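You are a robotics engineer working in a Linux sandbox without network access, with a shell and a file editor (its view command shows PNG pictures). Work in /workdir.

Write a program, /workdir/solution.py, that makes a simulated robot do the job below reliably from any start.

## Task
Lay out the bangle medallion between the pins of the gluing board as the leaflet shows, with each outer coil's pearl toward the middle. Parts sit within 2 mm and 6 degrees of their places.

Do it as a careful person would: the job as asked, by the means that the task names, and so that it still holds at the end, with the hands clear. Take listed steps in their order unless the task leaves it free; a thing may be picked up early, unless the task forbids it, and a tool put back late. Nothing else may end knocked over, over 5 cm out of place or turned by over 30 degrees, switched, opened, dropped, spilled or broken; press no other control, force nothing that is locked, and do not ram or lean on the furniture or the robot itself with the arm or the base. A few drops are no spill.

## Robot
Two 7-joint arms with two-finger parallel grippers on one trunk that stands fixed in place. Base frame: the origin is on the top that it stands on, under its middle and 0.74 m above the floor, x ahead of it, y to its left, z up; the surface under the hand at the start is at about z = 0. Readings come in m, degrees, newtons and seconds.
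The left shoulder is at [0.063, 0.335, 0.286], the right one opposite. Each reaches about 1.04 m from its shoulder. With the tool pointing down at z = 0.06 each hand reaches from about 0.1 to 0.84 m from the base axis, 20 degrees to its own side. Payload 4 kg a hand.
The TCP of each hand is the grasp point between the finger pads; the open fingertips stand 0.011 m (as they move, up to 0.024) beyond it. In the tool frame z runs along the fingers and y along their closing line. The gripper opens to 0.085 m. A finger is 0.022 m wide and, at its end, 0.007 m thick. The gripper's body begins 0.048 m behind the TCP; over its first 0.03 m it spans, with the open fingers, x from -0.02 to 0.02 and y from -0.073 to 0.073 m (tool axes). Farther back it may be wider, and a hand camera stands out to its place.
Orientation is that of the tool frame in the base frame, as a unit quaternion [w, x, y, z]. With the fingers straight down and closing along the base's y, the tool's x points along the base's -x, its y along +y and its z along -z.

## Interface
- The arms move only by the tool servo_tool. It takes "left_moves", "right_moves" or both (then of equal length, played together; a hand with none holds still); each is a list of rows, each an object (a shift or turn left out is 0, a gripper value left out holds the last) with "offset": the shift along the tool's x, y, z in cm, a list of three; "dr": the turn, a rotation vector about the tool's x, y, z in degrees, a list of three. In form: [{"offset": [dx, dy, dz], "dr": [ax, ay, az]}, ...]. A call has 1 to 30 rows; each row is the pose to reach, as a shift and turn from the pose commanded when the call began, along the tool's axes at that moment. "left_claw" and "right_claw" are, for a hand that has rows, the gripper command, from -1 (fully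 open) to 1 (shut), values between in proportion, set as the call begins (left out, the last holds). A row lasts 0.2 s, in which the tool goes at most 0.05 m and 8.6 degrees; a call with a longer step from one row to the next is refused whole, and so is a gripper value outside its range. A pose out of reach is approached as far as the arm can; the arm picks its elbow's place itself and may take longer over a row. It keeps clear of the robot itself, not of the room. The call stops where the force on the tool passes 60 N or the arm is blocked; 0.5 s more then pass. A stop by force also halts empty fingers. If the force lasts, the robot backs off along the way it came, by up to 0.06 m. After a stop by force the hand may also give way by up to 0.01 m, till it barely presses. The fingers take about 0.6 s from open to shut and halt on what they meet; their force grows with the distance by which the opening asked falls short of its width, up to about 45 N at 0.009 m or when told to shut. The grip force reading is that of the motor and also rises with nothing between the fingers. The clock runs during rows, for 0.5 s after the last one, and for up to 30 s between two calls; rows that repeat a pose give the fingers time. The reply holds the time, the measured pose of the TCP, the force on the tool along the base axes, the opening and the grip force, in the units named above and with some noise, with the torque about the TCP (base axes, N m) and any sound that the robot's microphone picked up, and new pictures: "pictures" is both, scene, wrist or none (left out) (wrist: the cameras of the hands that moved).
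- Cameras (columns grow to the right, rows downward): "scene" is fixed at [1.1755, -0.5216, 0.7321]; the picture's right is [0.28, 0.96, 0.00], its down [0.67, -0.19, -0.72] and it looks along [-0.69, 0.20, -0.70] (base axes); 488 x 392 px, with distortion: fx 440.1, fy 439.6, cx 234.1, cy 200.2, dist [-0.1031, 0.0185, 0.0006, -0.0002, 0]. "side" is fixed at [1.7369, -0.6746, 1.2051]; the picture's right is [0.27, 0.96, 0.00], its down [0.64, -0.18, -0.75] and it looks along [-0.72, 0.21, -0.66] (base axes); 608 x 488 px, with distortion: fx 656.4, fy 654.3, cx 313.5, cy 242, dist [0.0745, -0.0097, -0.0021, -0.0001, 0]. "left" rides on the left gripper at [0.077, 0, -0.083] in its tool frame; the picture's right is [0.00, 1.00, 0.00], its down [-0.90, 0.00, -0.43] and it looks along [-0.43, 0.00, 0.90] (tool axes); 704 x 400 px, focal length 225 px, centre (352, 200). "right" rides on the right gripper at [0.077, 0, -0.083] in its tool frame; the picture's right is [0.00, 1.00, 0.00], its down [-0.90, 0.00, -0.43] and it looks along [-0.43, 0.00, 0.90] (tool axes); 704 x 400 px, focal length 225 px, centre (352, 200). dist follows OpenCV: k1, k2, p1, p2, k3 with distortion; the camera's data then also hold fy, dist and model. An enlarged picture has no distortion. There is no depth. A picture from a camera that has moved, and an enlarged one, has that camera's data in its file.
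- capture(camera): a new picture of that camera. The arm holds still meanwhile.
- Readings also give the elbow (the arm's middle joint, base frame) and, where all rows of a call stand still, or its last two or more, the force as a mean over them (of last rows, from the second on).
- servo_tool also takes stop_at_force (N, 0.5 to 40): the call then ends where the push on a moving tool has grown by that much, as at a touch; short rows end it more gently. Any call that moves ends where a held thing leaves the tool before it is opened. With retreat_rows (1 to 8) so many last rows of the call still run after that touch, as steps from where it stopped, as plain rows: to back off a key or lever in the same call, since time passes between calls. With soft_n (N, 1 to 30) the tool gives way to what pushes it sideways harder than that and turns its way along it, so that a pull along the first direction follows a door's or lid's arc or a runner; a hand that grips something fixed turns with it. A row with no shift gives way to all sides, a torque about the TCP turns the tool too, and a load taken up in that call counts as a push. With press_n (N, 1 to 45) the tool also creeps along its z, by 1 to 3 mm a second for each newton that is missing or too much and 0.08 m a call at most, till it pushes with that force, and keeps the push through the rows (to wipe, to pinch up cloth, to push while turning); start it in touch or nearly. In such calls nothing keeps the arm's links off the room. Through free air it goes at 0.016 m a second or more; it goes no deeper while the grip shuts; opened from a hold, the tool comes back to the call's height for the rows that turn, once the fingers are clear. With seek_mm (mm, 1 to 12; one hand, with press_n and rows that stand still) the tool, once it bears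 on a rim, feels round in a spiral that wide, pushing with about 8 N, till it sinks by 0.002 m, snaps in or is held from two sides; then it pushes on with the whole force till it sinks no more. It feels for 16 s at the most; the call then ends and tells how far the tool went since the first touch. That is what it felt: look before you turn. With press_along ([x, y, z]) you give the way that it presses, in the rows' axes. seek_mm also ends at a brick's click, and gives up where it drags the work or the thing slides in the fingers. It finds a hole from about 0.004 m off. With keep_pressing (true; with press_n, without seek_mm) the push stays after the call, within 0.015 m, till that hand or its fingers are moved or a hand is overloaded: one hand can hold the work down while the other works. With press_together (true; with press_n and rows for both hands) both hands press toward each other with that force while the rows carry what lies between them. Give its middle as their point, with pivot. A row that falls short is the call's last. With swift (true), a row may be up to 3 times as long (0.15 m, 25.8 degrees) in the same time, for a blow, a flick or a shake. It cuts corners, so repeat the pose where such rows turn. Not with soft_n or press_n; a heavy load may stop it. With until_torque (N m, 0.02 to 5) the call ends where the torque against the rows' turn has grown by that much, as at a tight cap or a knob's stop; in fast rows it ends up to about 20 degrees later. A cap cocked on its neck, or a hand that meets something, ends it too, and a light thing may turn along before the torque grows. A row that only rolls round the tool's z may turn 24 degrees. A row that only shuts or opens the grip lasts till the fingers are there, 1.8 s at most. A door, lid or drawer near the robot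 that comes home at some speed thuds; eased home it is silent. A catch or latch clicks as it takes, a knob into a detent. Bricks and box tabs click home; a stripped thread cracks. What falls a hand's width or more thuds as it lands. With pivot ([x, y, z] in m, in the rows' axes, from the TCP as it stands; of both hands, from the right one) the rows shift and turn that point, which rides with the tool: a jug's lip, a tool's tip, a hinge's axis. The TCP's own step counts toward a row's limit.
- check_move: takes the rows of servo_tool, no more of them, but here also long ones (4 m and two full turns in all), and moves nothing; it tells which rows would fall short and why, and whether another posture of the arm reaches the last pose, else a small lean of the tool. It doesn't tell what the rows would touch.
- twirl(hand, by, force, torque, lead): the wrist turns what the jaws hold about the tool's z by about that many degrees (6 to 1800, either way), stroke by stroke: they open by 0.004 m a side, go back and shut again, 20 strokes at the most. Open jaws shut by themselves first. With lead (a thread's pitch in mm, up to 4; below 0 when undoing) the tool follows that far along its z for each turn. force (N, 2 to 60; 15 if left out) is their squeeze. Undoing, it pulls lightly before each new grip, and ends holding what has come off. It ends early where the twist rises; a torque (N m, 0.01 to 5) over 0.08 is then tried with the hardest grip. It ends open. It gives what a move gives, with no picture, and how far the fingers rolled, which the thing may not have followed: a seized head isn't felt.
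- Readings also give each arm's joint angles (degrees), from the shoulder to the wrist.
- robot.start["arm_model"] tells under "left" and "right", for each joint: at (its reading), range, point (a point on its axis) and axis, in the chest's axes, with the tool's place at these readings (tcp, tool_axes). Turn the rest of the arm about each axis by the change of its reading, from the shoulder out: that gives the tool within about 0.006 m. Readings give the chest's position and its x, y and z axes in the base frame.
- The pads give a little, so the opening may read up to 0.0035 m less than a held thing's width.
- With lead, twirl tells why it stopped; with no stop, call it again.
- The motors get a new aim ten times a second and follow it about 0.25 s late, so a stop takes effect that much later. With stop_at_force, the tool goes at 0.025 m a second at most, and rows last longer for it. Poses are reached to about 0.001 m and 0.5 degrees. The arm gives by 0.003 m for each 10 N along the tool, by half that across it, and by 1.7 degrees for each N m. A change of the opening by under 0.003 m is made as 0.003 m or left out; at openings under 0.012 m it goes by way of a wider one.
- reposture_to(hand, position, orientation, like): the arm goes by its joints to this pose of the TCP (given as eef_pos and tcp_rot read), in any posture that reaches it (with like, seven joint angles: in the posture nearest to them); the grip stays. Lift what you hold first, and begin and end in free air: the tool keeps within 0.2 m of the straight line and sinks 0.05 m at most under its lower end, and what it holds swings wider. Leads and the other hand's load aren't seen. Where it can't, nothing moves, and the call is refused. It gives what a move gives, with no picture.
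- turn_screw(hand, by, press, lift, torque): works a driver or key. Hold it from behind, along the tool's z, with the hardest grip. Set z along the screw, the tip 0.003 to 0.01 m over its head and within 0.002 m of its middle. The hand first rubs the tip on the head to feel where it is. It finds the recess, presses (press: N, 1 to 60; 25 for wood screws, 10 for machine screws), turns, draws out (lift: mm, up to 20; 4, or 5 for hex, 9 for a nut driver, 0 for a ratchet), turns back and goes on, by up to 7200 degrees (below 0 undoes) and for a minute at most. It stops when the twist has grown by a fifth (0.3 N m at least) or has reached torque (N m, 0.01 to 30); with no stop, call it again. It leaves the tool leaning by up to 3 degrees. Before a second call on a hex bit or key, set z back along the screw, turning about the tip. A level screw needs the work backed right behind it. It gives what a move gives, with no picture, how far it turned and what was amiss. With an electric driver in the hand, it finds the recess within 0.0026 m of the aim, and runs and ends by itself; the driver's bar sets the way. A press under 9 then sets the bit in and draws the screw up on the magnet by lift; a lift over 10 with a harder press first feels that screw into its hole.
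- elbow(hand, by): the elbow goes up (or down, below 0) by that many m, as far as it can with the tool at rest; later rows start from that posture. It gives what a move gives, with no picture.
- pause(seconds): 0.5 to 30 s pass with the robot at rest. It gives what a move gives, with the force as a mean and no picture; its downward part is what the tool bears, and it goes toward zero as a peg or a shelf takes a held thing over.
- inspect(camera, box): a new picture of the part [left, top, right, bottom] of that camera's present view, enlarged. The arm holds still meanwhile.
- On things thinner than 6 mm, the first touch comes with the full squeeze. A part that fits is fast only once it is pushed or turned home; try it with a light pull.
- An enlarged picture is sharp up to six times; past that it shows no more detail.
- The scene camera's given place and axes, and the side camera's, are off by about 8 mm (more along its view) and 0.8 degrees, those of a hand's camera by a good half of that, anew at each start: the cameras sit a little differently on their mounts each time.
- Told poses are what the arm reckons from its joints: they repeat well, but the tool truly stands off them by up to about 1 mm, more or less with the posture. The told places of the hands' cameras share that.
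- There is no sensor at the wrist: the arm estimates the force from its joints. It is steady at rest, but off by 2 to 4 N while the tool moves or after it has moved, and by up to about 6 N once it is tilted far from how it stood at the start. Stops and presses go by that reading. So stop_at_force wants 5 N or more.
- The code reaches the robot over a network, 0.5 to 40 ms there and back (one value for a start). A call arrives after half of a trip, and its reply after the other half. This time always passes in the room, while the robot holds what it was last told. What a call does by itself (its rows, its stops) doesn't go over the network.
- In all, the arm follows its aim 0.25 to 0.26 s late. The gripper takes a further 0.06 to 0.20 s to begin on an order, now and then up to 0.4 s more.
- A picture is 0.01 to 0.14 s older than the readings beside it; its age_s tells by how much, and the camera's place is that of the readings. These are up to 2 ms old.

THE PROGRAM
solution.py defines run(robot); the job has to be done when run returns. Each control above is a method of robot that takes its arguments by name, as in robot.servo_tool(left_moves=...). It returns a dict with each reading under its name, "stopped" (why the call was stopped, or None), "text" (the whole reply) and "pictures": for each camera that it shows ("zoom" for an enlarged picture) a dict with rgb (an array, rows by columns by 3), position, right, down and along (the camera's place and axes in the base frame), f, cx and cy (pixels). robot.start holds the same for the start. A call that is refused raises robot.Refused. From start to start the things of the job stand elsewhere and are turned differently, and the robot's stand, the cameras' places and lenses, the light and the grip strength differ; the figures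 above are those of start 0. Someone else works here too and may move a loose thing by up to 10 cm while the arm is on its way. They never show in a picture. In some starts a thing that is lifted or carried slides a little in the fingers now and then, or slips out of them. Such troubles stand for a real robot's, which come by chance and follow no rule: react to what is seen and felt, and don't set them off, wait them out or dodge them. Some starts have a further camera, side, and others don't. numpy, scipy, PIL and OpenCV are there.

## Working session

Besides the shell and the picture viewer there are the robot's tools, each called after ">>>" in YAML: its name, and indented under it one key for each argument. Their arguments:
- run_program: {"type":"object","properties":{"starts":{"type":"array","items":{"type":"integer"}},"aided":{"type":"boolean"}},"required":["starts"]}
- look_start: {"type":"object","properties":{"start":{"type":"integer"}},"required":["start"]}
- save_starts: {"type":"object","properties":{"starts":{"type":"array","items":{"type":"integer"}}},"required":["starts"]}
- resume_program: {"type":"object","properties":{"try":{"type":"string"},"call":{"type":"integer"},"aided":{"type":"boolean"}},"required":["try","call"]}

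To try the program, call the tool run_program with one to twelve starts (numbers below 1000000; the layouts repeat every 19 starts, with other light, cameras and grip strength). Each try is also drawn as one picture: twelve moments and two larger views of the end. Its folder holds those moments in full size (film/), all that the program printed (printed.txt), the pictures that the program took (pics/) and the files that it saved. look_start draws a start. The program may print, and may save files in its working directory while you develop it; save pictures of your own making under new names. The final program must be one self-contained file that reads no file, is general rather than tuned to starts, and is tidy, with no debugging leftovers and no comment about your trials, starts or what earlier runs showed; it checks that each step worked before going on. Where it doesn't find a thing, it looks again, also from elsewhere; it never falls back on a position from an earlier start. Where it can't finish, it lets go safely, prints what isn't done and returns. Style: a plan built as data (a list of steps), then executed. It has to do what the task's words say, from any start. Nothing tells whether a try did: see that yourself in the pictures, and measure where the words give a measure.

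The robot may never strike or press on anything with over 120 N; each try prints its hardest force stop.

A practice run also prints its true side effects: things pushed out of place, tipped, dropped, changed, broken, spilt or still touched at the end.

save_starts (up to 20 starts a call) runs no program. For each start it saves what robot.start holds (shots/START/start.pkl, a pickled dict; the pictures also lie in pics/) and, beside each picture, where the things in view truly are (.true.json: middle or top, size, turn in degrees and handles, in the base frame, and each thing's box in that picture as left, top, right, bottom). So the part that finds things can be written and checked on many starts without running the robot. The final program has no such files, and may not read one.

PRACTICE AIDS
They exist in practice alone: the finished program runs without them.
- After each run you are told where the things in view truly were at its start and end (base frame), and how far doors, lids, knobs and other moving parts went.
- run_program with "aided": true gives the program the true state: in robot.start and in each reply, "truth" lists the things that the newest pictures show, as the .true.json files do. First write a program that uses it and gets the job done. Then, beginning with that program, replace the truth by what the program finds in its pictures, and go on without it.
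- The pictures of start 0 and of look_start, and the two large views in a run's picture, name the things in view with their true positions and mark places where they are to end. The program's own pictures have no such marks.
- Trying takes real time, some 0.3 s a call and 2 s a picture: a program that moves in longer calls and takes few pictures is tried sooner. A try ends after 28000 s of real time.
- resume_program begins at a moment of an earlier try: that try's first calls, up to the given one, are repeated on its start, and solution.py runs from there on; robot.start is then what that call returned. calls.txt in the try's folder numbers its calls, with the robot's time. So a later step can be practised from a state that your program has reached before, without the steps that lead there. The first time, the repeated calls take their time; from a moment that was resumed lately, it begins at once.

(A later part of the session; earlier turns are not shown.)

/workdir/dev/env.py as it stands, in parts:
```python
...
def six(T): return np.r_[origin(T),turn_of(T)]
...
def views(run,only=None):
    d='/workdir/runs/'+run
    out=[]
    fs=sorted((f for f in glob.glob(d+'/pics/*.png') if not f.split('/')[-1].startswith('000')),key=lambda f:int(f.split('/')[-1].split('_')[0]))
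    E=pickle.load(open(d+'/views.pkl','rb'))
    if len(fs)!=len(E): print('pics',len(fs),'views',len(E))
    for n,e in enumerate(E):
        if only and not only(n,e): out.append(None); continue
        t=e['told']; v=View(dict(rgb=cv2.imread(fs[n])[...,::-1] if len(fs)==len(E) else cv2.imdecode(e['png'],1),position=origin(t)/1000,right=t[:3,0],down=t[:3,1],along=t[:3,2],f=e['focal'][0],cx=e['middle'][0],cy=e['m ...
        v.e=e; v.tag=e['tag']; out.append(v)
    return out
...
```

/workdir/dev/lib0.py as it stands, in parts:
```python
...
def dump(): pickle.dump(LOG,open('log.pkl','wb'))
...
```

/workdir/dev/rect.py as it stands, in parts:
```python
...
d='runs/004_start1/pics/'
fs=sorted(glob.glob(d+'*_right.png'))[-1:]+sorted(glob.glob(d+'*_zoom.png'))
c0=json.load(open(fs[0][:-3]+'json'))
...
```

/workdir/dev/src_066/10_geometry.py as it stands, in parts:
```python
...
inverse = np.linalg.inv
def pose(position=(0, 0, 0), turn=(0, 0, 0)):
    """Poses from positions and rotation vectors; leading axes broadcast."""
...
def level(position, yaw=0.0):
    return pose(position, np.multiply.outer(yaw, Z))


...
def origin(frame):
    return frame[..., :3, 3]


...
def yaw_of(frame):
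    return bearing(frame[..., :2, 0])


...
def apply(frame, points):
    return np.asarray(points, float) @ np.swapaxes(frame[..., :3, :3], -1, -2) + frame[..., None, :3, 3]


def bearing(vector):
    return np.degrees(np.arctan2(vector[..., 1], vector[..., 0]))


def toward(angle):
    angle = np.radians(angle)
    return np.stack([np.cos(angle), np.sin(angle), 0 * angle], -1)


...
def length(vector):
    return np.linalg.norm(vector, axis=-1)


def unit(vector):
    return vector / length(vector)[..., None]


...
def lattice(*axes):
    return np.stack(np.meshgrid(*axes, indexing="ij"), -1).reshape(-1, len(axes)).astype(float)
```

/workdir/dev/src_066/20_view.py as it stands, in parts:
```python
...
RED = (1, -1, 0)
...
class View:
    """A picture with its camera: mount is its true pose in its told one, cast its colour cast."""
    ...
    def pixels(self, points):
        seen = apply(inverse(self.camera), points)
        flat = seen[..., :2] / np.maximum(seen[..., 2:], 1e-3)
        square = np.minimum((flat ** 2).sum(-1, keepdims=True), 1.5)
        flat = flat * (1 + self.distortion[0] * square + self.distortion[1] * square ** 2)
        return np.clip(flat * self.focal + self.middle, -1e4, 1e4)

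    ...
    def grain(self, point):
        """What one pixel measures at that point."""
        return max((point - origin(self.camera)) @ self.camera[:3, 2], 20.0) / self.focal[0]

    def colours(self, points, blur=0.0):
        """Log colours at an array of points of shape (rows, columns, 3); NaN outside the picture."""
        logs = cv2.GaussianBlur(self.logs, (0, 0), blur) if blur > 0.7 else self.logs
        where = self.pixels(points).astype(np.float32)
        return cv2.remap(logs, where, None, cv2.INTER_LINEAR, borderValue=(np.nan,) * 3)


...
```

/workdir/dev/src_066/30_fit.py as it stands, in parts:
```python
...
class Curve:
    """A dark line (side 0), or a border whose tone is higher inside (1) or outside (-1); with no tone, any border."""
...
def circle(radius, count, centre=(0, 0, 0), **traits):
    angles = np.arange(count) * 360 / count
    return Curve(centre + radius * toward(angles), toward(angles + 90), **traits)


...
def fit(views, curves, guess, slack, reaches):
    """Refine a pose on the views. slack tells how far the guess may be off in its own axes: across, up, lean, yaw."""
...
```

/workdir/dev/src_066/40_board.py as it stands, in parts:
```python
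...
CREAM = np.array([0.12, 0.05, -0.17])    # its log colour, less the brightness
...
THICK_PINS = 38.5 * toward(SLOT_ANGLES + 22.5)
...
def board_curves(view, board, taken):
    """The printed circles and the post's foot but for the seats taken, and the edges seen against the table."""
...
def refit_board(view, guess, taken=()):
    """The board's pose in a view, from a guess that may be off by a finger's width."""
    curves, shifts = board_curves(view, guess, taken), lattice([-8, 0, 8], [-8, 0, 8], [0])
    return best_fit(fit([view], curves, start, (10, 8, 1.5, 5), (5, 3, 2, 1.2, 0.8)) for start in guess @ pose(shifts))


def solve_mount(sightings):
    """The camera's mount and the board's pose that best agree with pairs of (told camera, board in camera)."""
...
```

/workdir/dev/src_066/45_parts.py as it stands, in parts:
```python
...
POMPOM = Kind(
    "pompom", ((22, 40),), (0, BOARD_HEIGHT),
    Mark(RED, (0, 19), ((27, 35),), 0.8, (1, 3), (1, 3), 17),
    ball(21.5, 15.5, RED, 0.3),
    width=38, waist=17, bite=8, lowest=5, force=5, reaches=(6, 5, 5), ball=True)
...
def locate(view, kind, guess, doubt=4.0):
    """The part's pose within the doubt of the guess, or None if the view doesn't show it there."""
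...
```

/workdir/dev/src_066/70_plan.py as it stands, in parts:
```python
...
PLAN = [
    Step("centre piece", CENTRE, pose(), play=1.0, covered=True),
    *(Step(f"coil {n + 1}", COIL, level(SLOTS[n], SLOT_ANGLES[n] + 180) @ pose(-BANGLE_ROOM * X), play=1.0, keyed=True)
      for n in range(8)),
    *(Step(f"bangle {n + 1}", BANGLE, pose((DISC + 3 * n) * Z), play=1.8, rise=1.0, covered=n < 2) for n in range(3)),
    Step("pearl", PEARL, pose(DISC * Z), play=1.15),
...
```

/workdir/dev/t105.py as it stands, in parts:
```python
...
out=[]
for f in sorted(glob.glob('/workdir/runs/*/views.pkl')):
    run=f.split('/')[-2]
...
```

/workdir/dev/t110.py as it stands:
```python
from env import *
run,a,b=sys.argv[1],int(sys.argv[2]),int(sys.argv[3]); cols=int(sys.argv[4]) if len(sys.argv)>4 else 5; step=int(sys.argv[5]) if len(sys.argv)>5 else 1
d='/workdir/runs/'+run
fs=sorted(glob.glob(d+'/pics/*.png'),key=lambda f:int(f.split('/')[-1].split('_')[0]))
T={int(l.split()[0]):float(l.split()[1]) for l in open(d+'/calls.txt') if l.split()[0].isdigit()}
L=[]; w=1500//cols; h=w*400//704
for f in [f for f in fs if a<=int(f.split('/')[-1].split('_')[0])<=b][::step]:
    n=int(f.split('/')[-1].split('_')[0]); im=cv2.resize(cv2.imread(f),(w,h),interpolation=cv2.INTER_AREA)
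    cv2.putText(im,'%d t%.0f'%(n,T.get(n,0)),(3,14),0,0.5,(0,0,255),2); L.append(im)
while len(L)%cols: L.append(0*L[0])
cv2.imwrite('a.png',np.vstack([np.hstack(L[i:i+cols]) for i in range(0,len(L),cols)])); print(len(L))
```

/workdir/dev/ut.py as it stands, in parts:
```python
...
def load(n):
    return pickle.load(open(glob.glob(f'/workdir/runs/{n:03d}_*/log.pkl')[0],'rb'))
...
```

View /workdir/dev/a.png

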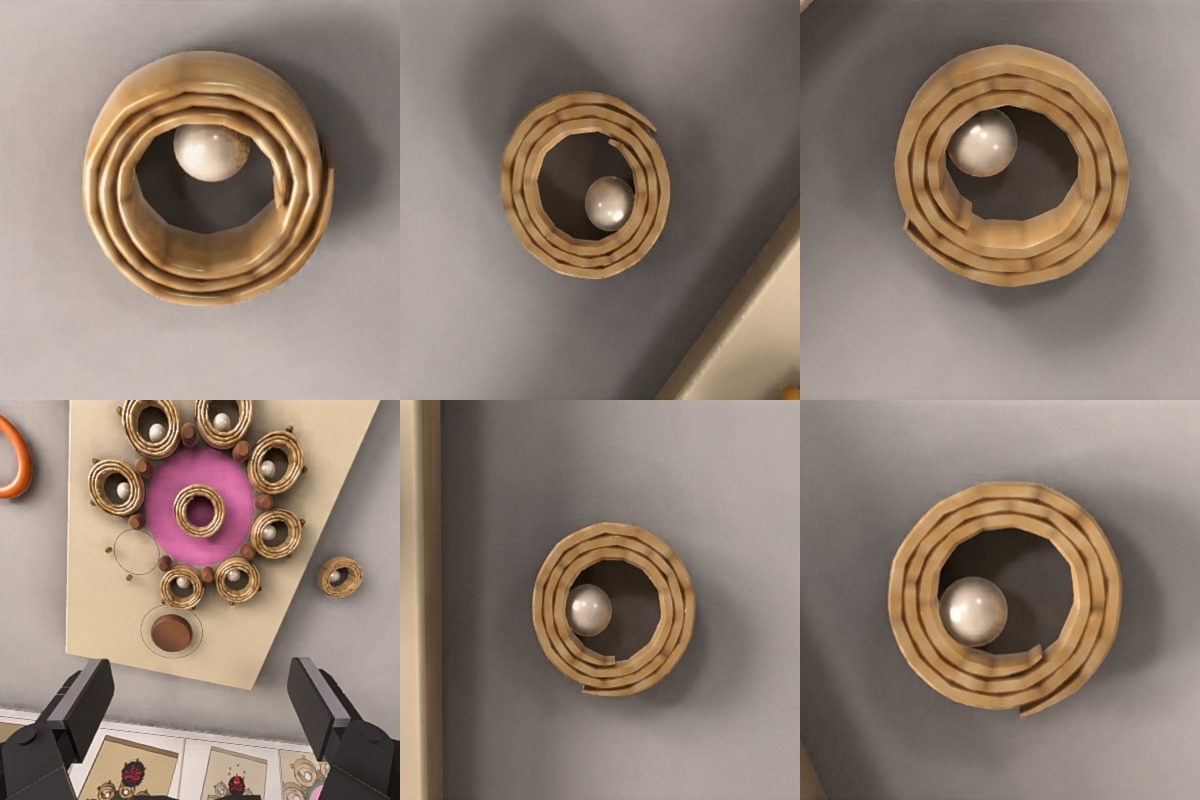

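```bash
cd /workdir/dev; sed -n 1,100p ../src/60_ground.py; grep -c . ../runs/066_start133/calls.txt; python t110.py 066_start133 255 440 8 2
```

```text
# ---------------------------------------------------------------- obstacles

LEAFLET_SIZE = (193.0, 420.0, 265.0)    # depth, width and height as it stands
LEAFLET_PRINT = 400.0                   # the width of what is printed on it
LEAFLET_SLOPE = np.tan(np.radians(60))
WORK_HALF = 450.0                       # parts are sought this far from the board


class Relief:
    """A height map of what stands about a centre, each thing widened by a margin."""
    HALF = 650

    def __init__(self, centre, margin):
        self.corner, self.margin = np.asarray(centre)[:2] - self.HALF, margin
        self.heights = np.zeros((2 * self.HALF, 2 * self.HALF), np.float32)

    def add(self, frame, reach, height):
        """Raise the map to height(x, y), a function of the frame's coordinates, within reach of its origin."""
        middle, reach = origin(frame)[:2] - self.corner, reach + self.margin + 2
        low, high = np.clip([middle - reach, middle + reach], 0, 2 * self.HALF).astype(int)
        local = apply(inverse(level(origin(frame), yaw_of(frame))),
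                      lattice(np.arange(low[0], high[0]), np.arange(low[1], high[1]), [0]) + [*self.corner, 0])
        window = self.heights[low[0]:high[0], low[1]:high[1]]
        np.maximum(window, height(local[:, 0], local[:, 1]).reshape(window.shape), out=window)

    def add_post(self, frame, radius, height):
        self.add(frame, radius, lambda x, y: (np.hypot(x, y) < radius + self.margin) * (origin(frame)[2] + height))

    def add_block(self, frame, half, height):
        self.add(frame, np.hypot(*half), lambda x, y: (origin(frame)[2] + height) * (
            (np.abs(x) < half[0] + self.margin) & (np.abs(y) < half[1] + self.margin)))

    def add_leaflet(self, front, doubt):
        depth, width, height = LEAFLET_SIZE
        ahead, reach = 2 + 5 * self.margin, width / 2 + (3 + doubt / 2) * self.margin
        self.add(front, np.hypot(depth + ahead, reach), lambda x, y: np.clip(
            (ahead - x) * LEAFLET_SLOPE, 0, height + ahead) * ((x > -depth - ahead) & (np.abs(y) < reach)))

    def gap(self, frames, points):
        """For each frame, the least height of its points over the map."""
        placed = apply(frames, points)
        cells = np.clip(np.rint(placed[..., :2] - self.corner).astype(int), 0, 2 * self.HALF - 1)
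        return (placed[..., 2] - self.heights[cells[..., 0], cells[..., 1]]).min(-1)


def box_skin(spacing, *spans):
    points = lattice(*(np.linspace(low, high, int((high - low) / spacing) + 2) for low, high in spans))
    return points[((points == points.min(0)) | (points == points.max(0))).any(1)]


HAND_BODY = np.vstack([
    box_skin(22, (30, 100), (-20, 20), (-118, -77)), box_skin(22, (30, 78), (-50, 50), (-165, -130)),
    box_skin(22, (-60, -30), (-25, 25), (-130, -80)),
    *(45 * toward(np.arange(0, 360, 30.0)) + depth * Z for depth in range(-340, -70, 22))])


def hand_skin(closed, opened):
    """Points on the hand, in the tool frame, that cover its fingers from one opening to the other."""
    tip, pad = fingertip(closed), (-PAD_HALF, PAD_HALF)
    finger = np.vstack([box_skin(3, pad, (closed / 2, opened / 2 + 7), (tip - 7, tip)),
                        box_skin(5, pad, (closed / 2, opened / 2 + 7), (-20, tip - 10)),
                        box_skin(4, (-8, 8), (opened / 2 + 10, opened / 2 + 13.5), (-20, tip - 7)),
                        box_skin(14, (-14, 14), (closed / 2, opened / 2 + 24), (-40, -20)),
                        box_skin(20, (-20, 20), (closed / 2, opened / 2 + 33), (-60, -40)),
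                        box_skin(20, (-20, 20), (0, min(opened / 2 + 43, 73)), (-100, -60))])
    return np.vstack([finger, finger * [1, -1, 1], HAND_BODY])


def stereo_points(first, second):
    """The places of the features that two views share."""
    finder = cv2.SIFT_create(contrastThreshold=0.02)
    features = [finder.detectAndCompute(cv2.cvtColor(view.rgb, cv2.COLOR_RGB2GRAY), None) for view in (first, second)]
    if min(len(keys) for keys, _ in features) < 2:
        return np.zeros((0, 3))
    pairs = np.array([(*features[0][0][best.queryIdx].pt, *features[1][0][best.trainIdx].pt)
                      for best, other in cv2.BFMatcher().knnMatch(features[0][1], features[1][1], 2)
                      if best.distance < 0.8 * other.distance]).reshape(-1, 4)
    rays, other_rays, base = first.rays(pairs[:, :2]), second.rays(pairs[:, 2:]), origin(second.camera - first.camera)
    normals = np.cross(rays, other_rays)
    ranges = (np.cross(base, other_rays) * normals).sum(1) / (length(normals) ** 2 + 1e-12)
    agree = np.abs((unit(np.cross(base, rays)) * other_rays).sum(1)) < 0.005
    return (origin(first.camera) + ranges[:, None] * rays)[agree & (ranges > 100) & (ranges < 800)]


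def find_leaflet(points):
    """The frame of the middle of the leaning sheet's foot, x pointing out of it, and its doubt sideways; or None."""
    points = points[(points[:, 2] > 25) & (points[:, 2] < LEAFLET_SIZE[2])]
    if len(points) < 25:
        return None
    yaws = np.arange(0, 360, 0.5)
    fronts = toward(yaws) @ points.T + points[:, 2] / LEAFLET_SLOPE
    support = np.array([(np.abs(row - row[:, None]) < 5).sum(1) for row in fronts])
    best, example = np.unravel_index(support.argmax(), support.shape)
    on_sheet = np.abs(fronts[best] - fronts[best, example]) < 7
    along = points[on_sheet] @ toward(yaws[best] + 90)
    along = along[np.abs(along - np.median(along)) < 0.75 * LEAFLET_SIZE[1]]
    if len(along) < 25:
        return None
    middle = [np.median(fronts[best, on_sheet]), (along.max() + along.min()) / 2, 0]
    return about(Z, yaws[best]) @ pose(middle), max(LEAFLET_PRINT - np.ptp(along), 0) / 2
816
40
```

View /workdir/dev/a.png

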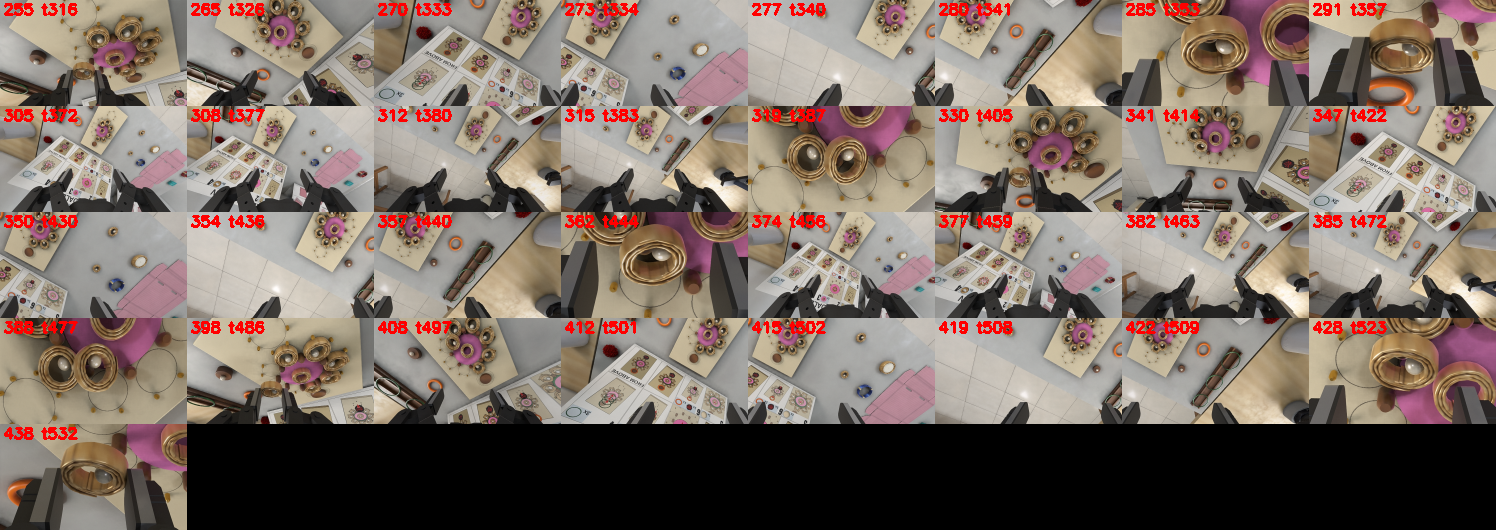

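```bash
cd /workdir/dev; cat > t111.py <<'EOF'
from env import *
run=sys.argv[1]; cols=int(sys.argv[2]); ns=[int(x) for x in sys.argv[3:]]
d='/workdir/runs/'+run
L=[]; w=1500//cols; h=w*400//704
for n in ns:
    f=glob.glob(d+'/pics/%03d_*.png'%n)[0]; im=cv2.resize(cv2.imread(f),(w,h),interpolation=cv2.INTER_AREA)
    cv2.putText(im,'%d'%n,(3,14),0,0.5,(0,0,255),2); L.append(im)
while len(L)%cols: L.append(0*L[0])
cv2.imwrite('a.png',np.vstack([np.hstack(L[i:i+cols]) for i in range(0,len(L),cols)]))
EOF
ls ../runs/066_start133/pics | grep png | sort -n | awk -F_ '$1>=235 && $1<=480' | sed 's/_zoom.png//; s/_right.png/R/' | tr '\n' ' '
```

```text
245 247 249 255 256 265 269R 270 272R 273 276R 277 279R 280 283 285 290 291 301 305R 306 308R 309 312R 313 315R 316 319 321 330 331 341 346R 347 349R 350 353R 354 356R 357 360 362 370 374R 375 377R 378 382R 383 385R 386 388 392 398 399 408 411R 412 414R 415 418R 419 421R 422 425 428 437 438 447 451R 452 455R 456 459R 460 462R 463 465 467 476 477 
```

```bash
cd /workdir/dev; python t111.py 066_start133 4 247 249 256 285 291 321 331 362 392 399 428 438 465 467 476 477
```

```text
(no output)
```

View /workdir/dev/a.png

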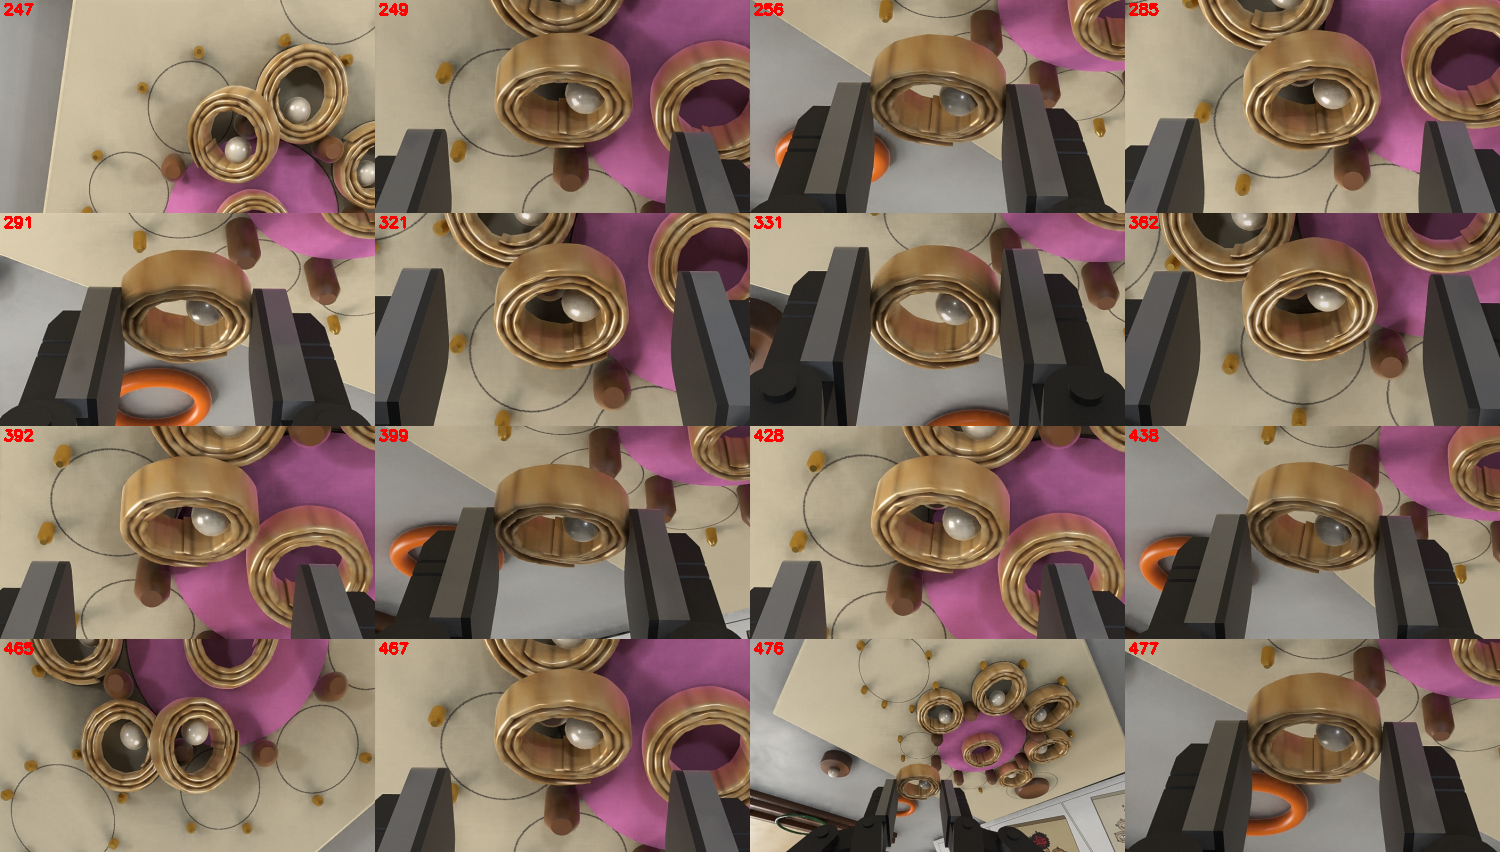

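```bash
cd /workdir/dev; python t110.py 066_start134 465 640 7 1
```

```text
84
```

View /workdir/dev/a.png

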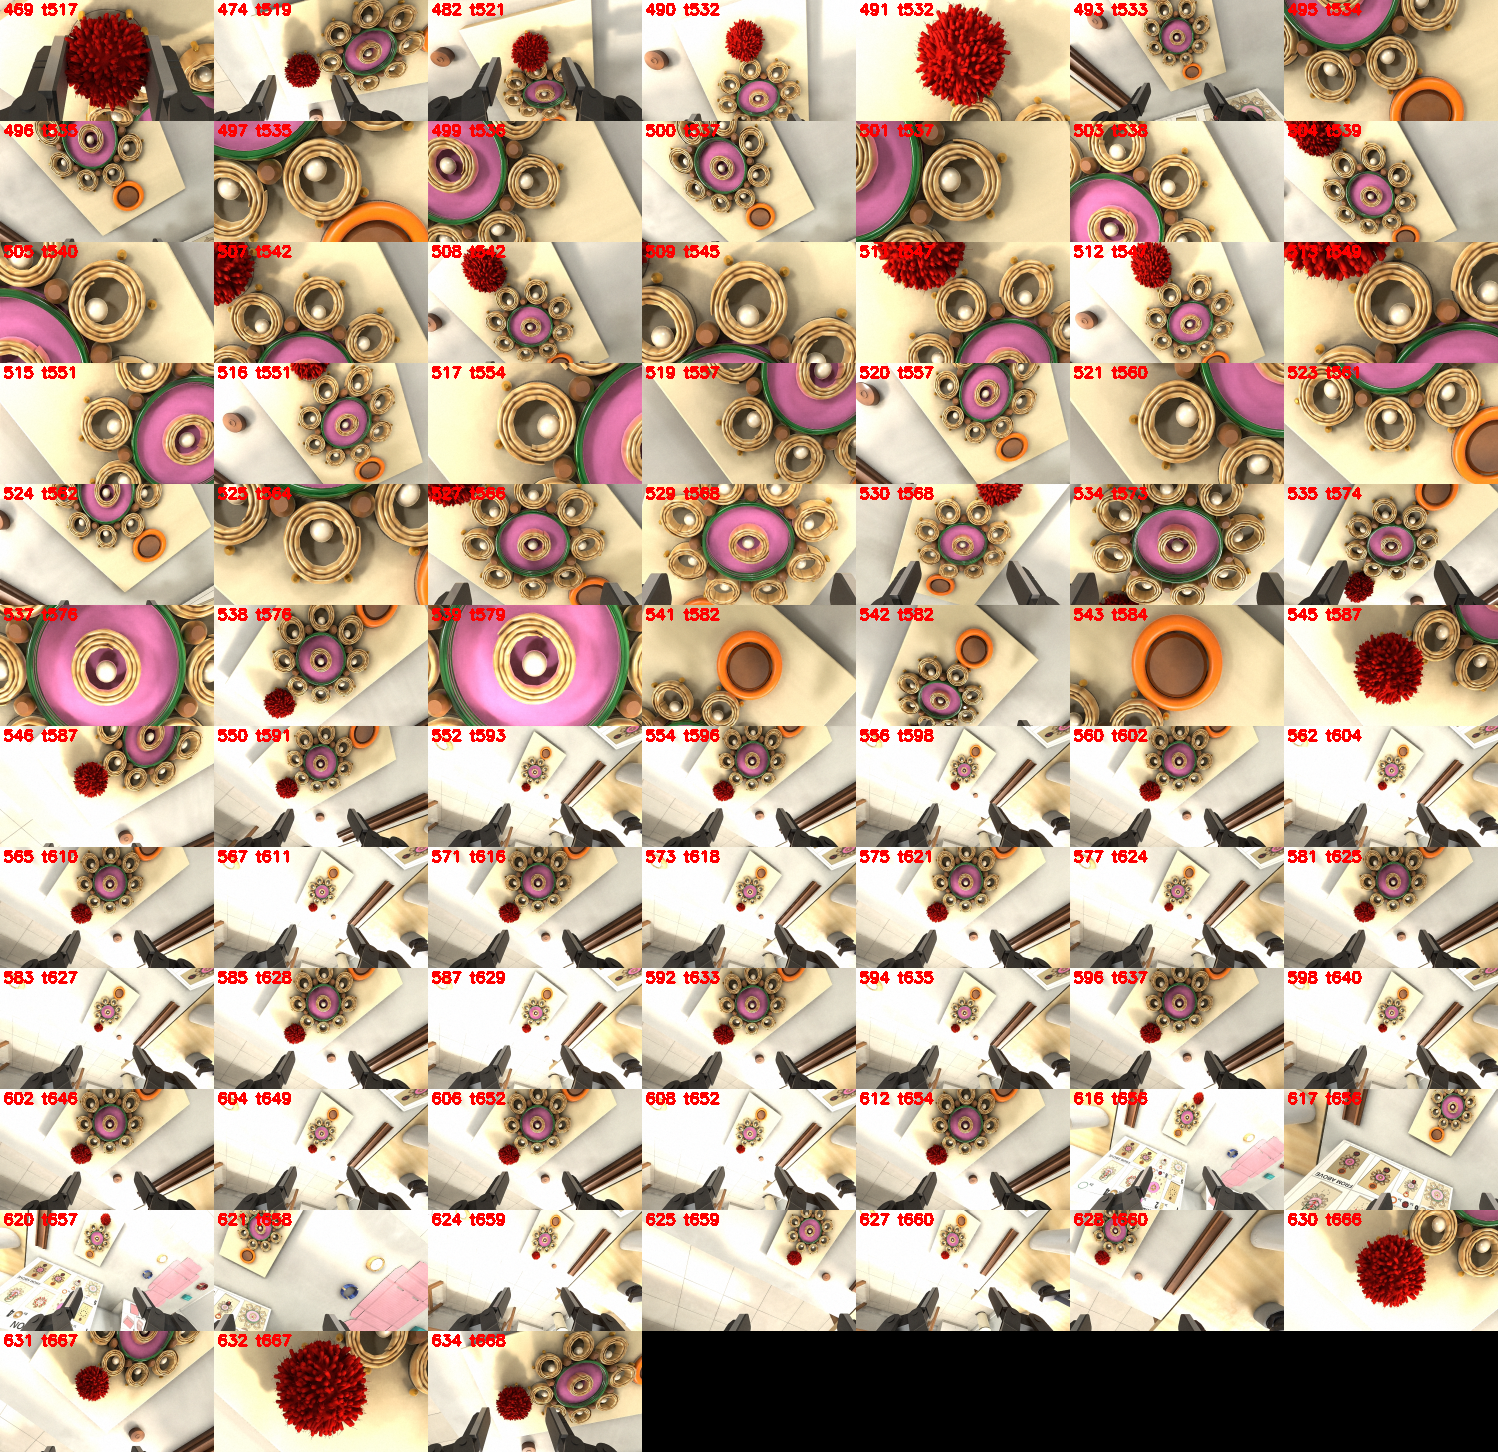

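```bash
cd /workdir/dev; cat > fr.py <<'EOF'
from env import *
class Final:
    def __init__(s,run,guess):
        s.d='/workdir/runs/'+run
        s.fs={int(f.split('/')[-1].split('_')[0]):f for f in glob.glob(s.d+'/pics/*.png') if not f.split('/')[-1].startswith('000')}
        s.ns=sorted(s.fs); s.mount=np.eye(4); s.cast=0.0; s.board=guess; S=[]
        for n in [n for n in s.ns if 'zoom' in s.fs[n]][:5]:
            v=s.view(n); f=refit_board(v,s.board)
            if f.count>120:
                S.append((v.told,inverse(v.camera)@f.frame)); s.mount,s.board=solve_mount(S)
                patch=apply(f.frame,lattice(*[np.arange(-20,21,4)]*2,[0])); c=np.nanmedian(v.colours(patch[None])[0],0); s.cast=s.cast+c-c.mean()-CREAM
        print('cal',len(S),six(s.mount),origin(s.board),yaw_of(s.board))
    def view(s,n):
        f=s.fs[n]; j=json.load(open(f[:-4]+'.json')); return View(dict(j,rgb=cv2.imread(f)[...,::-1]),s.mount,s.cast)
EOF
cat > t112.py <<'EOF'
from fr import *
F=Final('066_start134',level((496.5,-451,18),-135)); taken=[s.seat for s in PLAN]
ims=[]
for n in (474,482,490,493,496,500,504,508,512,516,520,524,530,535,538,542,546,550,554,602,606,612,631,634):
    v=F.view(n); c=board_curves(v,F.board,taken)
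    f=fit([v],c,F.board,(1.5,0.7,0.15,0.7),(2.5,1.5,1,0.7)); g=refit_board(v,F.board,taken)
    print(n,'check',origin(inverse(F.board)@f.frame).round(1),'%.2f %.2f/%d'%(yaw_of(inverse(F.board)@f.frame),f.share,f.count),'| refit',origin(inverse(F.board)@g.frame).round(1),'%.2f %.2f/%d'%(yaw_of(inverse(F.board)@g.frame),g.share,g.count))
print([n for n in F.ns if n>630])
for n,m in ((491,490),(632,631)):
    f=locate(F.view(n),POMPOM,F.board@PLAN[-1].seat); print(n,origin(inverse(F.board@PLAN[-1].seat)@f.frame),f.share)
EOF
python t112.py
```

```text
cal 5 [-1.97 -6.39  2.59 -0.01  0.39  0.01] [ 497.25 -450.54   17.7 ] -135.00255705460452
474 check [-0.   0.5 -0.1] 0.06 0.29/26 | refit [ 8.9 -3.6 -2.7] 1.55 0.34/30
482 check [ 0.   0.3 -0.2] -0.01 0.45/48 | refit [-8.   0.3 -0.4] -0.12 0.45/49
490 check [ 0.   0.6 -0.9] -0.09 0.40/42 | refit [-8.   0.6 -1.1] -0.17 0.43/43
493 check [-0.2  0.2 -0.4] -0.05 0.70/92 | refit [-0.7  0.2 -0.6] -0.12 0.78/102
496 check [ 0.6  0.4 -1. ] -0.09 0.86/95 | refit [ 0.5  0.3 -1.3] -0.03 0.92/101
500 check [ 0.4  0.5 -0.5] -0.01 0.72/72 | refit [ 0.   0.4 -0.8] -0.02 0.72/73
504 check [-0.2  0.8 -0.2] -0.03 0.74/64 | refit [-0.5  0.7 -0.3] -0.06 0.78/67
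508 check [ 0.   0.7 -0.1] -0.18 0.65/65 | refit [-0.5  0.6 -0.1] -0.20 0.68/67
512 check [ 0.7  0.6 -1.1] -0.12 0.53/55 | refit [ 0.1  0.6 -1.4] -0.23 0.55/57
516 check [ 0.6  0.5 -1. ] -0.13 0.66/69 | refit [-1.6  1.  -1. ] -0.69 0.74/76
520 check [ 0.8  0.7 -1.3] -0.09 0.66/76 | refit [-0.3  1.  -1.2] -0.42 0.70/80
524 check [ 0.9  0.9 -0.9] -0.10 0.50/52 | refit [ 0.2  1.4 -0.8] -0.38 0.58/60
530 check [ 0.6  0.5 -0.7] -0.13 0.66/87 | refit [ 0.3  0.5 -0.9] -0.17 0.72/94
535 check [ 1.2  0.7 -0.6] -0.31 0.44/58 | refit [ 1.9  0.9 -1.1] -0.55 0.47/61
538 check [ 1.6  0.8 -1.2] -0.19 0.40/43 | refit [ 1.1  0.7 -1.8] -0.48 0.44/48
542 check [ 1.   0.4 -1. ] -0.09 0.77/85 | refit [ 1.1  0.5 -1.1] -0.11 0.79/88
546 check [ 0.   1.6 -0.2] 0.01 0.08/7 | refit [-8.   1.5 -0.4] -0.19 0.06/6
550 check [ 0.8  1.2 -0.7] -0.22 0.37/52 | refit [ 1.5  1.4 -1.3] -0.43 0.40/56
554 check [ 1.   0.7 -1.4] -0.24 0.16/21 | refit [ 3.6  0.4 -1.9] -0.75 0.22/29
602 check [ 1.   0.9 -1.3] -0.11 0.28/38 | refit [ 3.3  0.6 -1.9] -0.57 0.34/45
606 check [ 1.4  0.9 -1.4] -0.23 0.29/39 | refit [ 4.4  0.4 -2.1] -0.80 0.30/41
612 check [ 0.9  0.8 -1.2] -0.13 0.37/50 | refit [ 3.4  0.6 -1.9] -0.72 0.43/58
631 check [ 0.   0.5 -0.7] 0.06 0.24/22 | refit [15.4  0.1 -1.5] -0.30 0.33/28
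634 check [-0.2  0.3 -0.1] 0.08 0.27/25 | refit [12.3  0.3 -0.3] -0.27 0.34/30
[631, 632, 634, 647, 655, 656, 658, 660, 661, 662, 664, 665, 666, 668, 669, 670, 672, 673, 674, 676, 677, 678, 680, 681, 682, 684, 685, 686, 688, 689, 690, 692, 694, 695, 698, 699, 701, 702, 703, 705, 706, 707, 709, 710, 711, 714, 720, 727, 728]
491 [-0.93  0.01  0.13] 0.9583333333333334
632 [-0.92 -0.14  0.27] 0.9861111111111112
```

```bash
cd /workdir/dev; cat > t113.py <<'EOF'
from env import *
rows=[]
for run in ('064_start96','064_start100','064_start103','030_start44','034_start52','036_start79','030_start51','034_start62'):
    E=pickle.load(open('/workdir/runs/'+run+'/views.pkl','rb'))
    n=[i for i,e in enumerate(E) if e['tag']=='check_board' and e['step']=='bangle 3'][1]
    v=views(run,lambda i,e:i==n)[n]; B=E[n+1]['board']; row=[]
    for p in THICK_PINS:
        c=v.pixels(apply(B,[p+13*Z]))[0]; k=180/(16/v.grain(origin(B)))
        M=np.array([[k,0,90-k*c[0]],[0,k,90-k*c[1]]]); im=cv2.warpAffine(v.rgb,M,(180,180),flags=cv2.INTER_CUBIC)
        for u in v.pixels(apply(B,p+13*Z+3.2*toward(np.arange(0,360,45.)))): cv2.circle(im,tuple(np.rint(M@[*u,1]).astype(int)),1,(0,255,255),-1)
        row.append(im)
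    rows.append(np.hstack(row)); print(run,v.grain(origin(B)))
cv2.imwrite('a.png',np.vstack(rows)[...,::-1])
EOF
python t113.py
```

```text
064_start96 0.4371068903607371
064_start100 0.4363820578482817
064_start103 0.4363334899783248
030_start44 0.43596119171003017
034_start52 0.43558926112736585
036_start79 0.436943796529163
030_start51 0.4363030622348057
034_start62 0.43750761627452706
```

View /workdir/dev/a.png

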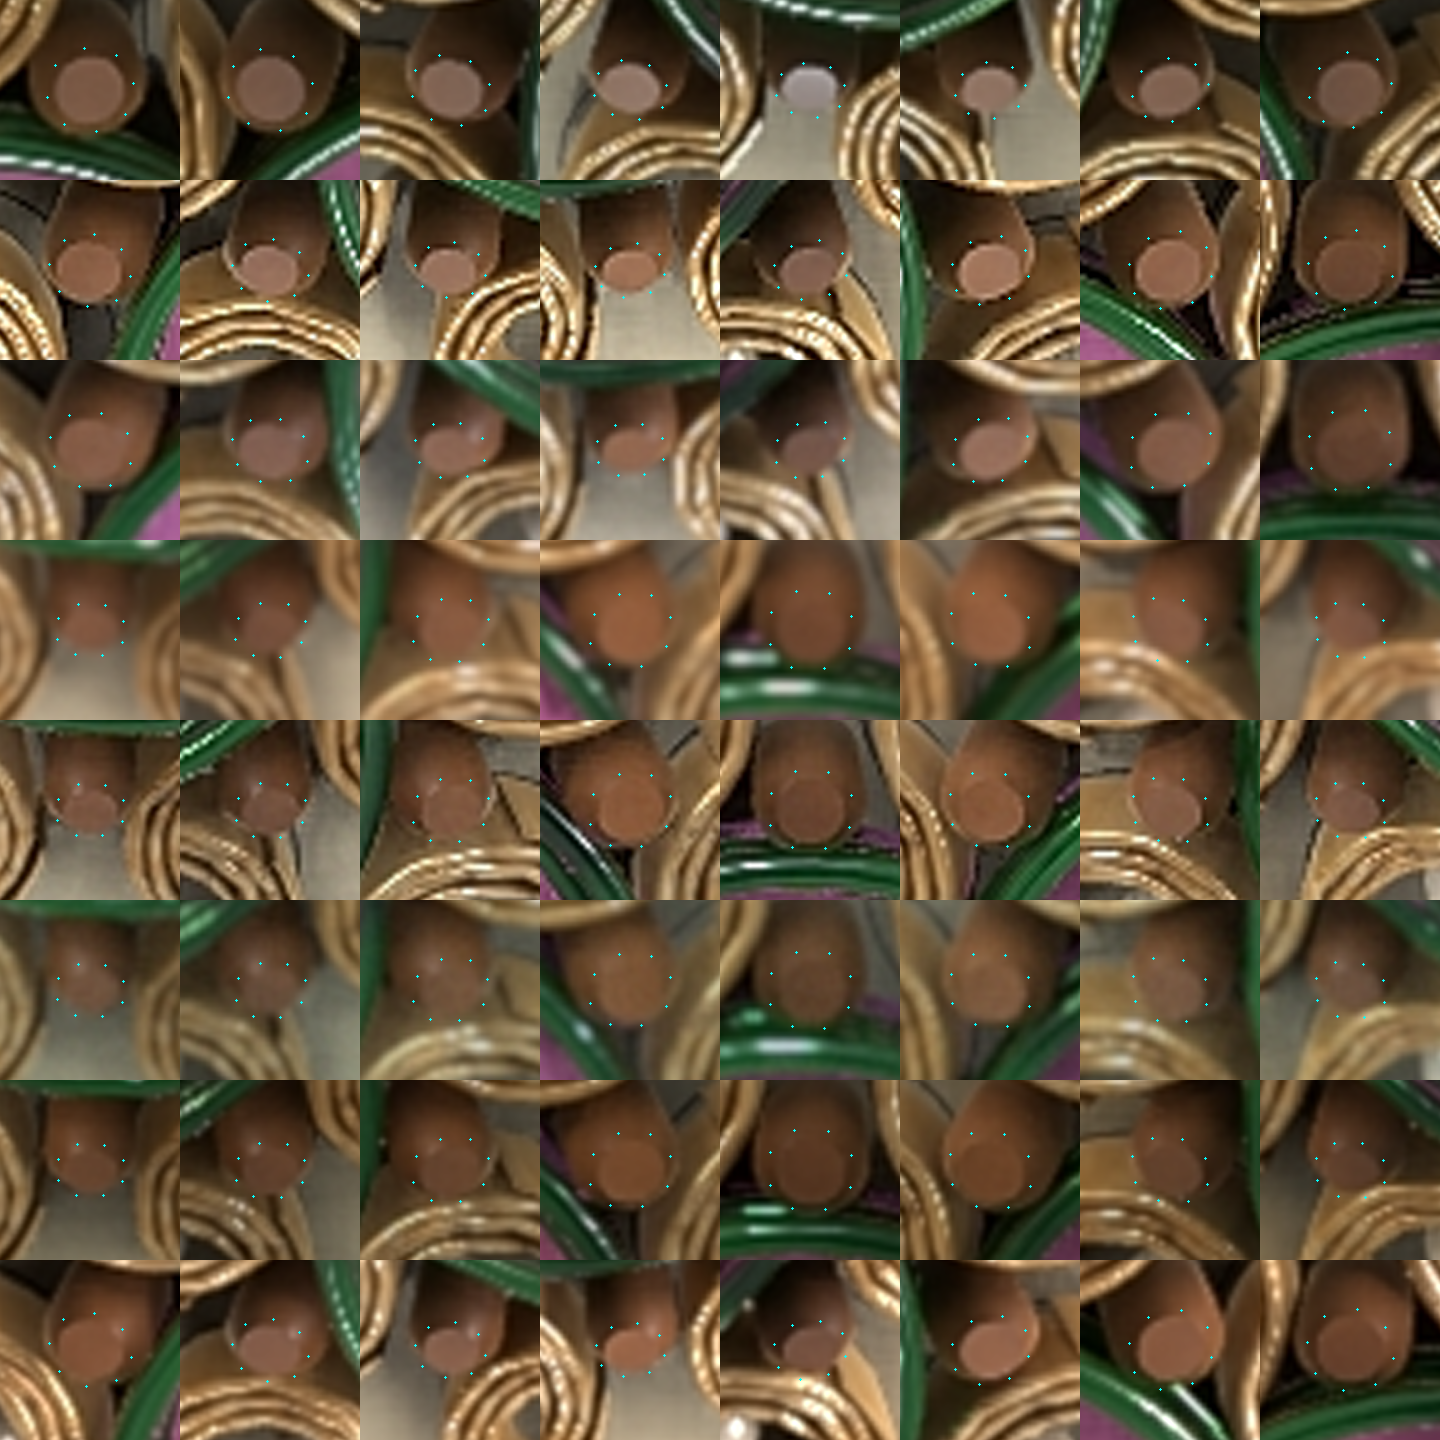

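```bash
cd /workdir/dev; cat > t114.py <<'EOF'
from env import *
import random
random.seed(1); out=[]
runs=[f.split('/')[-2] for f in sorted(glob.glob('/workdir/runs/*/views.pkl'))]
for run in runs:
    if int(run[:3]) not in (29,30,34,36,64,56,65): continue
    E=pickle.load(open('/workdir/runs/'+run+'/views.pkl','rb'))
    fs=sorted((g for g in glob.glob('/workdir/runs/'+run+'/pics/*.png') if not g.split('/')[-1].startswith('000')),key=lambda f:int(f.split('/')[-1].split('_')[0]))
    if len(fs)!=len(E): continue
    names=[s.name for s in PLAN]; review=False
    for n,e in enumerate(E[:-1]):
        if e['step']=='review': review=True
        if e['tag']=='check_board' and e['step'] in names:
            out.append(dict(run=run,n=n,step=e['step'],laid=len(PLAN) if review else names.index(e['step']),review=review,file=fs[n],before=e['board'],after=E[n+1]['board'],next=E[n+1]['tag'],nextfile=fs[n+1],nexte={k:E[n+1][k] for k in ('told','focal','middle','mount','cast','fits')},truth=e['truth'],**{k:e[k] for k in ('told','focal','middle','mount','cast')}))
pickle.dump(out,open('cb.pkl','wb')); print(len(out),len({o['run'] for o in out}),sum(o['review'] for o in out))
EOF
python t114.py; cat > cb.py <<'EOF'
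from env import *
C=pickle.load(open('/workdir/dev/cb.pkl','rb'))
def vw(e,file=None):
    t=e['told']; return View(dict(rgb=cv2.imread(file or e['file'])[...,::-1],position=origin(t)/1000,right=t[:3,0],down=t[:3,1],along=t[:3,2],f=e['focal'][0],cx=e['middle'][0],cy=e['middle'][1]),e['mount'],e['cast'])
def pin_curves(view,board,r=3.9,z=10,half=100,tone=RED,contrast=0.1,blur=0.0,count=12):
    eye=origin(inverse(board)@view.camera); out=[]
    away=bearing(THICK_PINS-eye)[:,None]+np.linspace(-half,half,count)
    return [Curve(np.repeat(THICK_PINS+z*Z,count,0),toward(away.ravel()+90),tone,contrast,1,r,blur=blur)]
EOF
cat > t115.py <<'EOF'
from cb import *
import random; random.seed(0)
S=random.sample([c for c in C if not c['review'] and c['laid']<=11 and c['laid']>=3],160); V=[vw(c) for c in S]
def test(**k):
    R=[]
    for c,v in zip(S,V):
        B=c['after']; start=B@pose((random.gauss(0,.5),random.gauss(0,.5),0))
        f=fit([v],pin_curves(v,B,**k),start,(1.5,0.05,0.02,0.7),(2.5,1.5,1,0.7)); d=origin(f.frame-B); away=unit(origin(B-v.camera)*[1,1,0])
        R.append((d@away,np.cross(Z,away)@d,length(d[:2]),f.share,f.count,c['laid']))
    R=np.array(R); print(k,'mean',R[:,:2].mean(0),'sd',R[:,:2].std(0),'err',np.percentile(R[:,2],[50,90,100]),'share',np.percentile(R[:,3],[0,10,50]),flush=True)
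test(); test(r=3.7); test(z=9.5); test(contrast=0.06); test(blur=0.3); test(tone=(1,-0.5,-0.5)); test(tone=(1,-1.3,0));test(half=80); test(half=120)
EOF
time python t115.py
```

```text
2152 41 446
{} mean [ 0.29 -0.03] sd [0.64 0.21] err [0.34 1.35 2.59] share [0.04 0.19 0.28]
{'r': 3.7} mean [ 0.53 -0.03] sd [0.68 0.26] err [0.46 1.58 4.02] share [0.05 0.18 0.27]
{'z': 9.5} mean [ 0.59 -0.03] sd [0.61 0.21] err [0.55 1.56 2.77] share [0.06 0.19 0.29]
{'contrast': 0.06} mean [ 0.27 -0.04] sd [0.6  0.22] err [0.35 1.24 2.1 ] share [0.07 0.23 0.36]
{'blur': 0.3} mean [ 0.27 -0.01] sd [0.62 0.23] err [0.35 1.3  1.98] share [0.06 0.16 0.26]
{'tone': (1, -0.5, -0.5)} mean [ 0.36 -0.05] sd [0.7  0.24] err [0.35 1.52 1.95] share [0.09 0.22 0.32]
{'tone': (1, -1.3, 0)} mean [ 0.49 -0.01] sd [0.73 0.25] err [0.48 1.57 2.58] share [0.1  0.22 0.3 ]
{'half': 80} mean [ 0.35 -0.02] sd [0.68 0.22] err [0.37 1.42 2.17] share [0.05 0.2  0.31]
{'half': 120} mean [ 0.17 -0.04] sd [0.58 0.25] err [0.36 1.19 1.75] share [0.07 0.17 0.25]
real	0m9.448s
user	0m8.795s
sys	0m0.529s
```

```bash
cd /workdir/dev; cat > t116.py <<'EOF'
from cb import *
import random; random.seed(3)
S=random.sample([c for c in C if c['laid']>=11 and c['step'] in('pearl','bangle 3','pompom')],6); rows=[]
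for c in S:
    v=vw(c); B=c['after']; a=[];b=[]
    for p in THICK_PINS:
        u0=v.pixels(apply(B,[p+10*Z]))[0]; k=130/(18/v.grain(origin(B)))
        M=np.array([[k,0,65-k*u0[0]],[0,k,65-k*u0[1]]]); im=cv2.warpAffine(v.rgb,M,(130,130),flags=cv2.INTER_CUBIC)
        t=cv2.warpAffine(v.logs@np.float32(RED),M,(130,130),flags=cv2.INTER_CUBIC); t=np.uint8(np.clip(t*350,0,255)); t=cv2.cvtColor(t,cv2.COLOR_GRAY2RGB)
        r=3.9/v.grain(apply(B,[p+10*Z])[0])*k
        cv2.circle(t,(65,65),int(r),(255,0,0),1); a.append(im); b.append(t)
    rows+= [np.hstack(a),np.hstack(b)]
cv2.imwrite('a.png',np.vstack(rows)[...,::-1])
EOF
python t116.py
```

```text
(no output)
```

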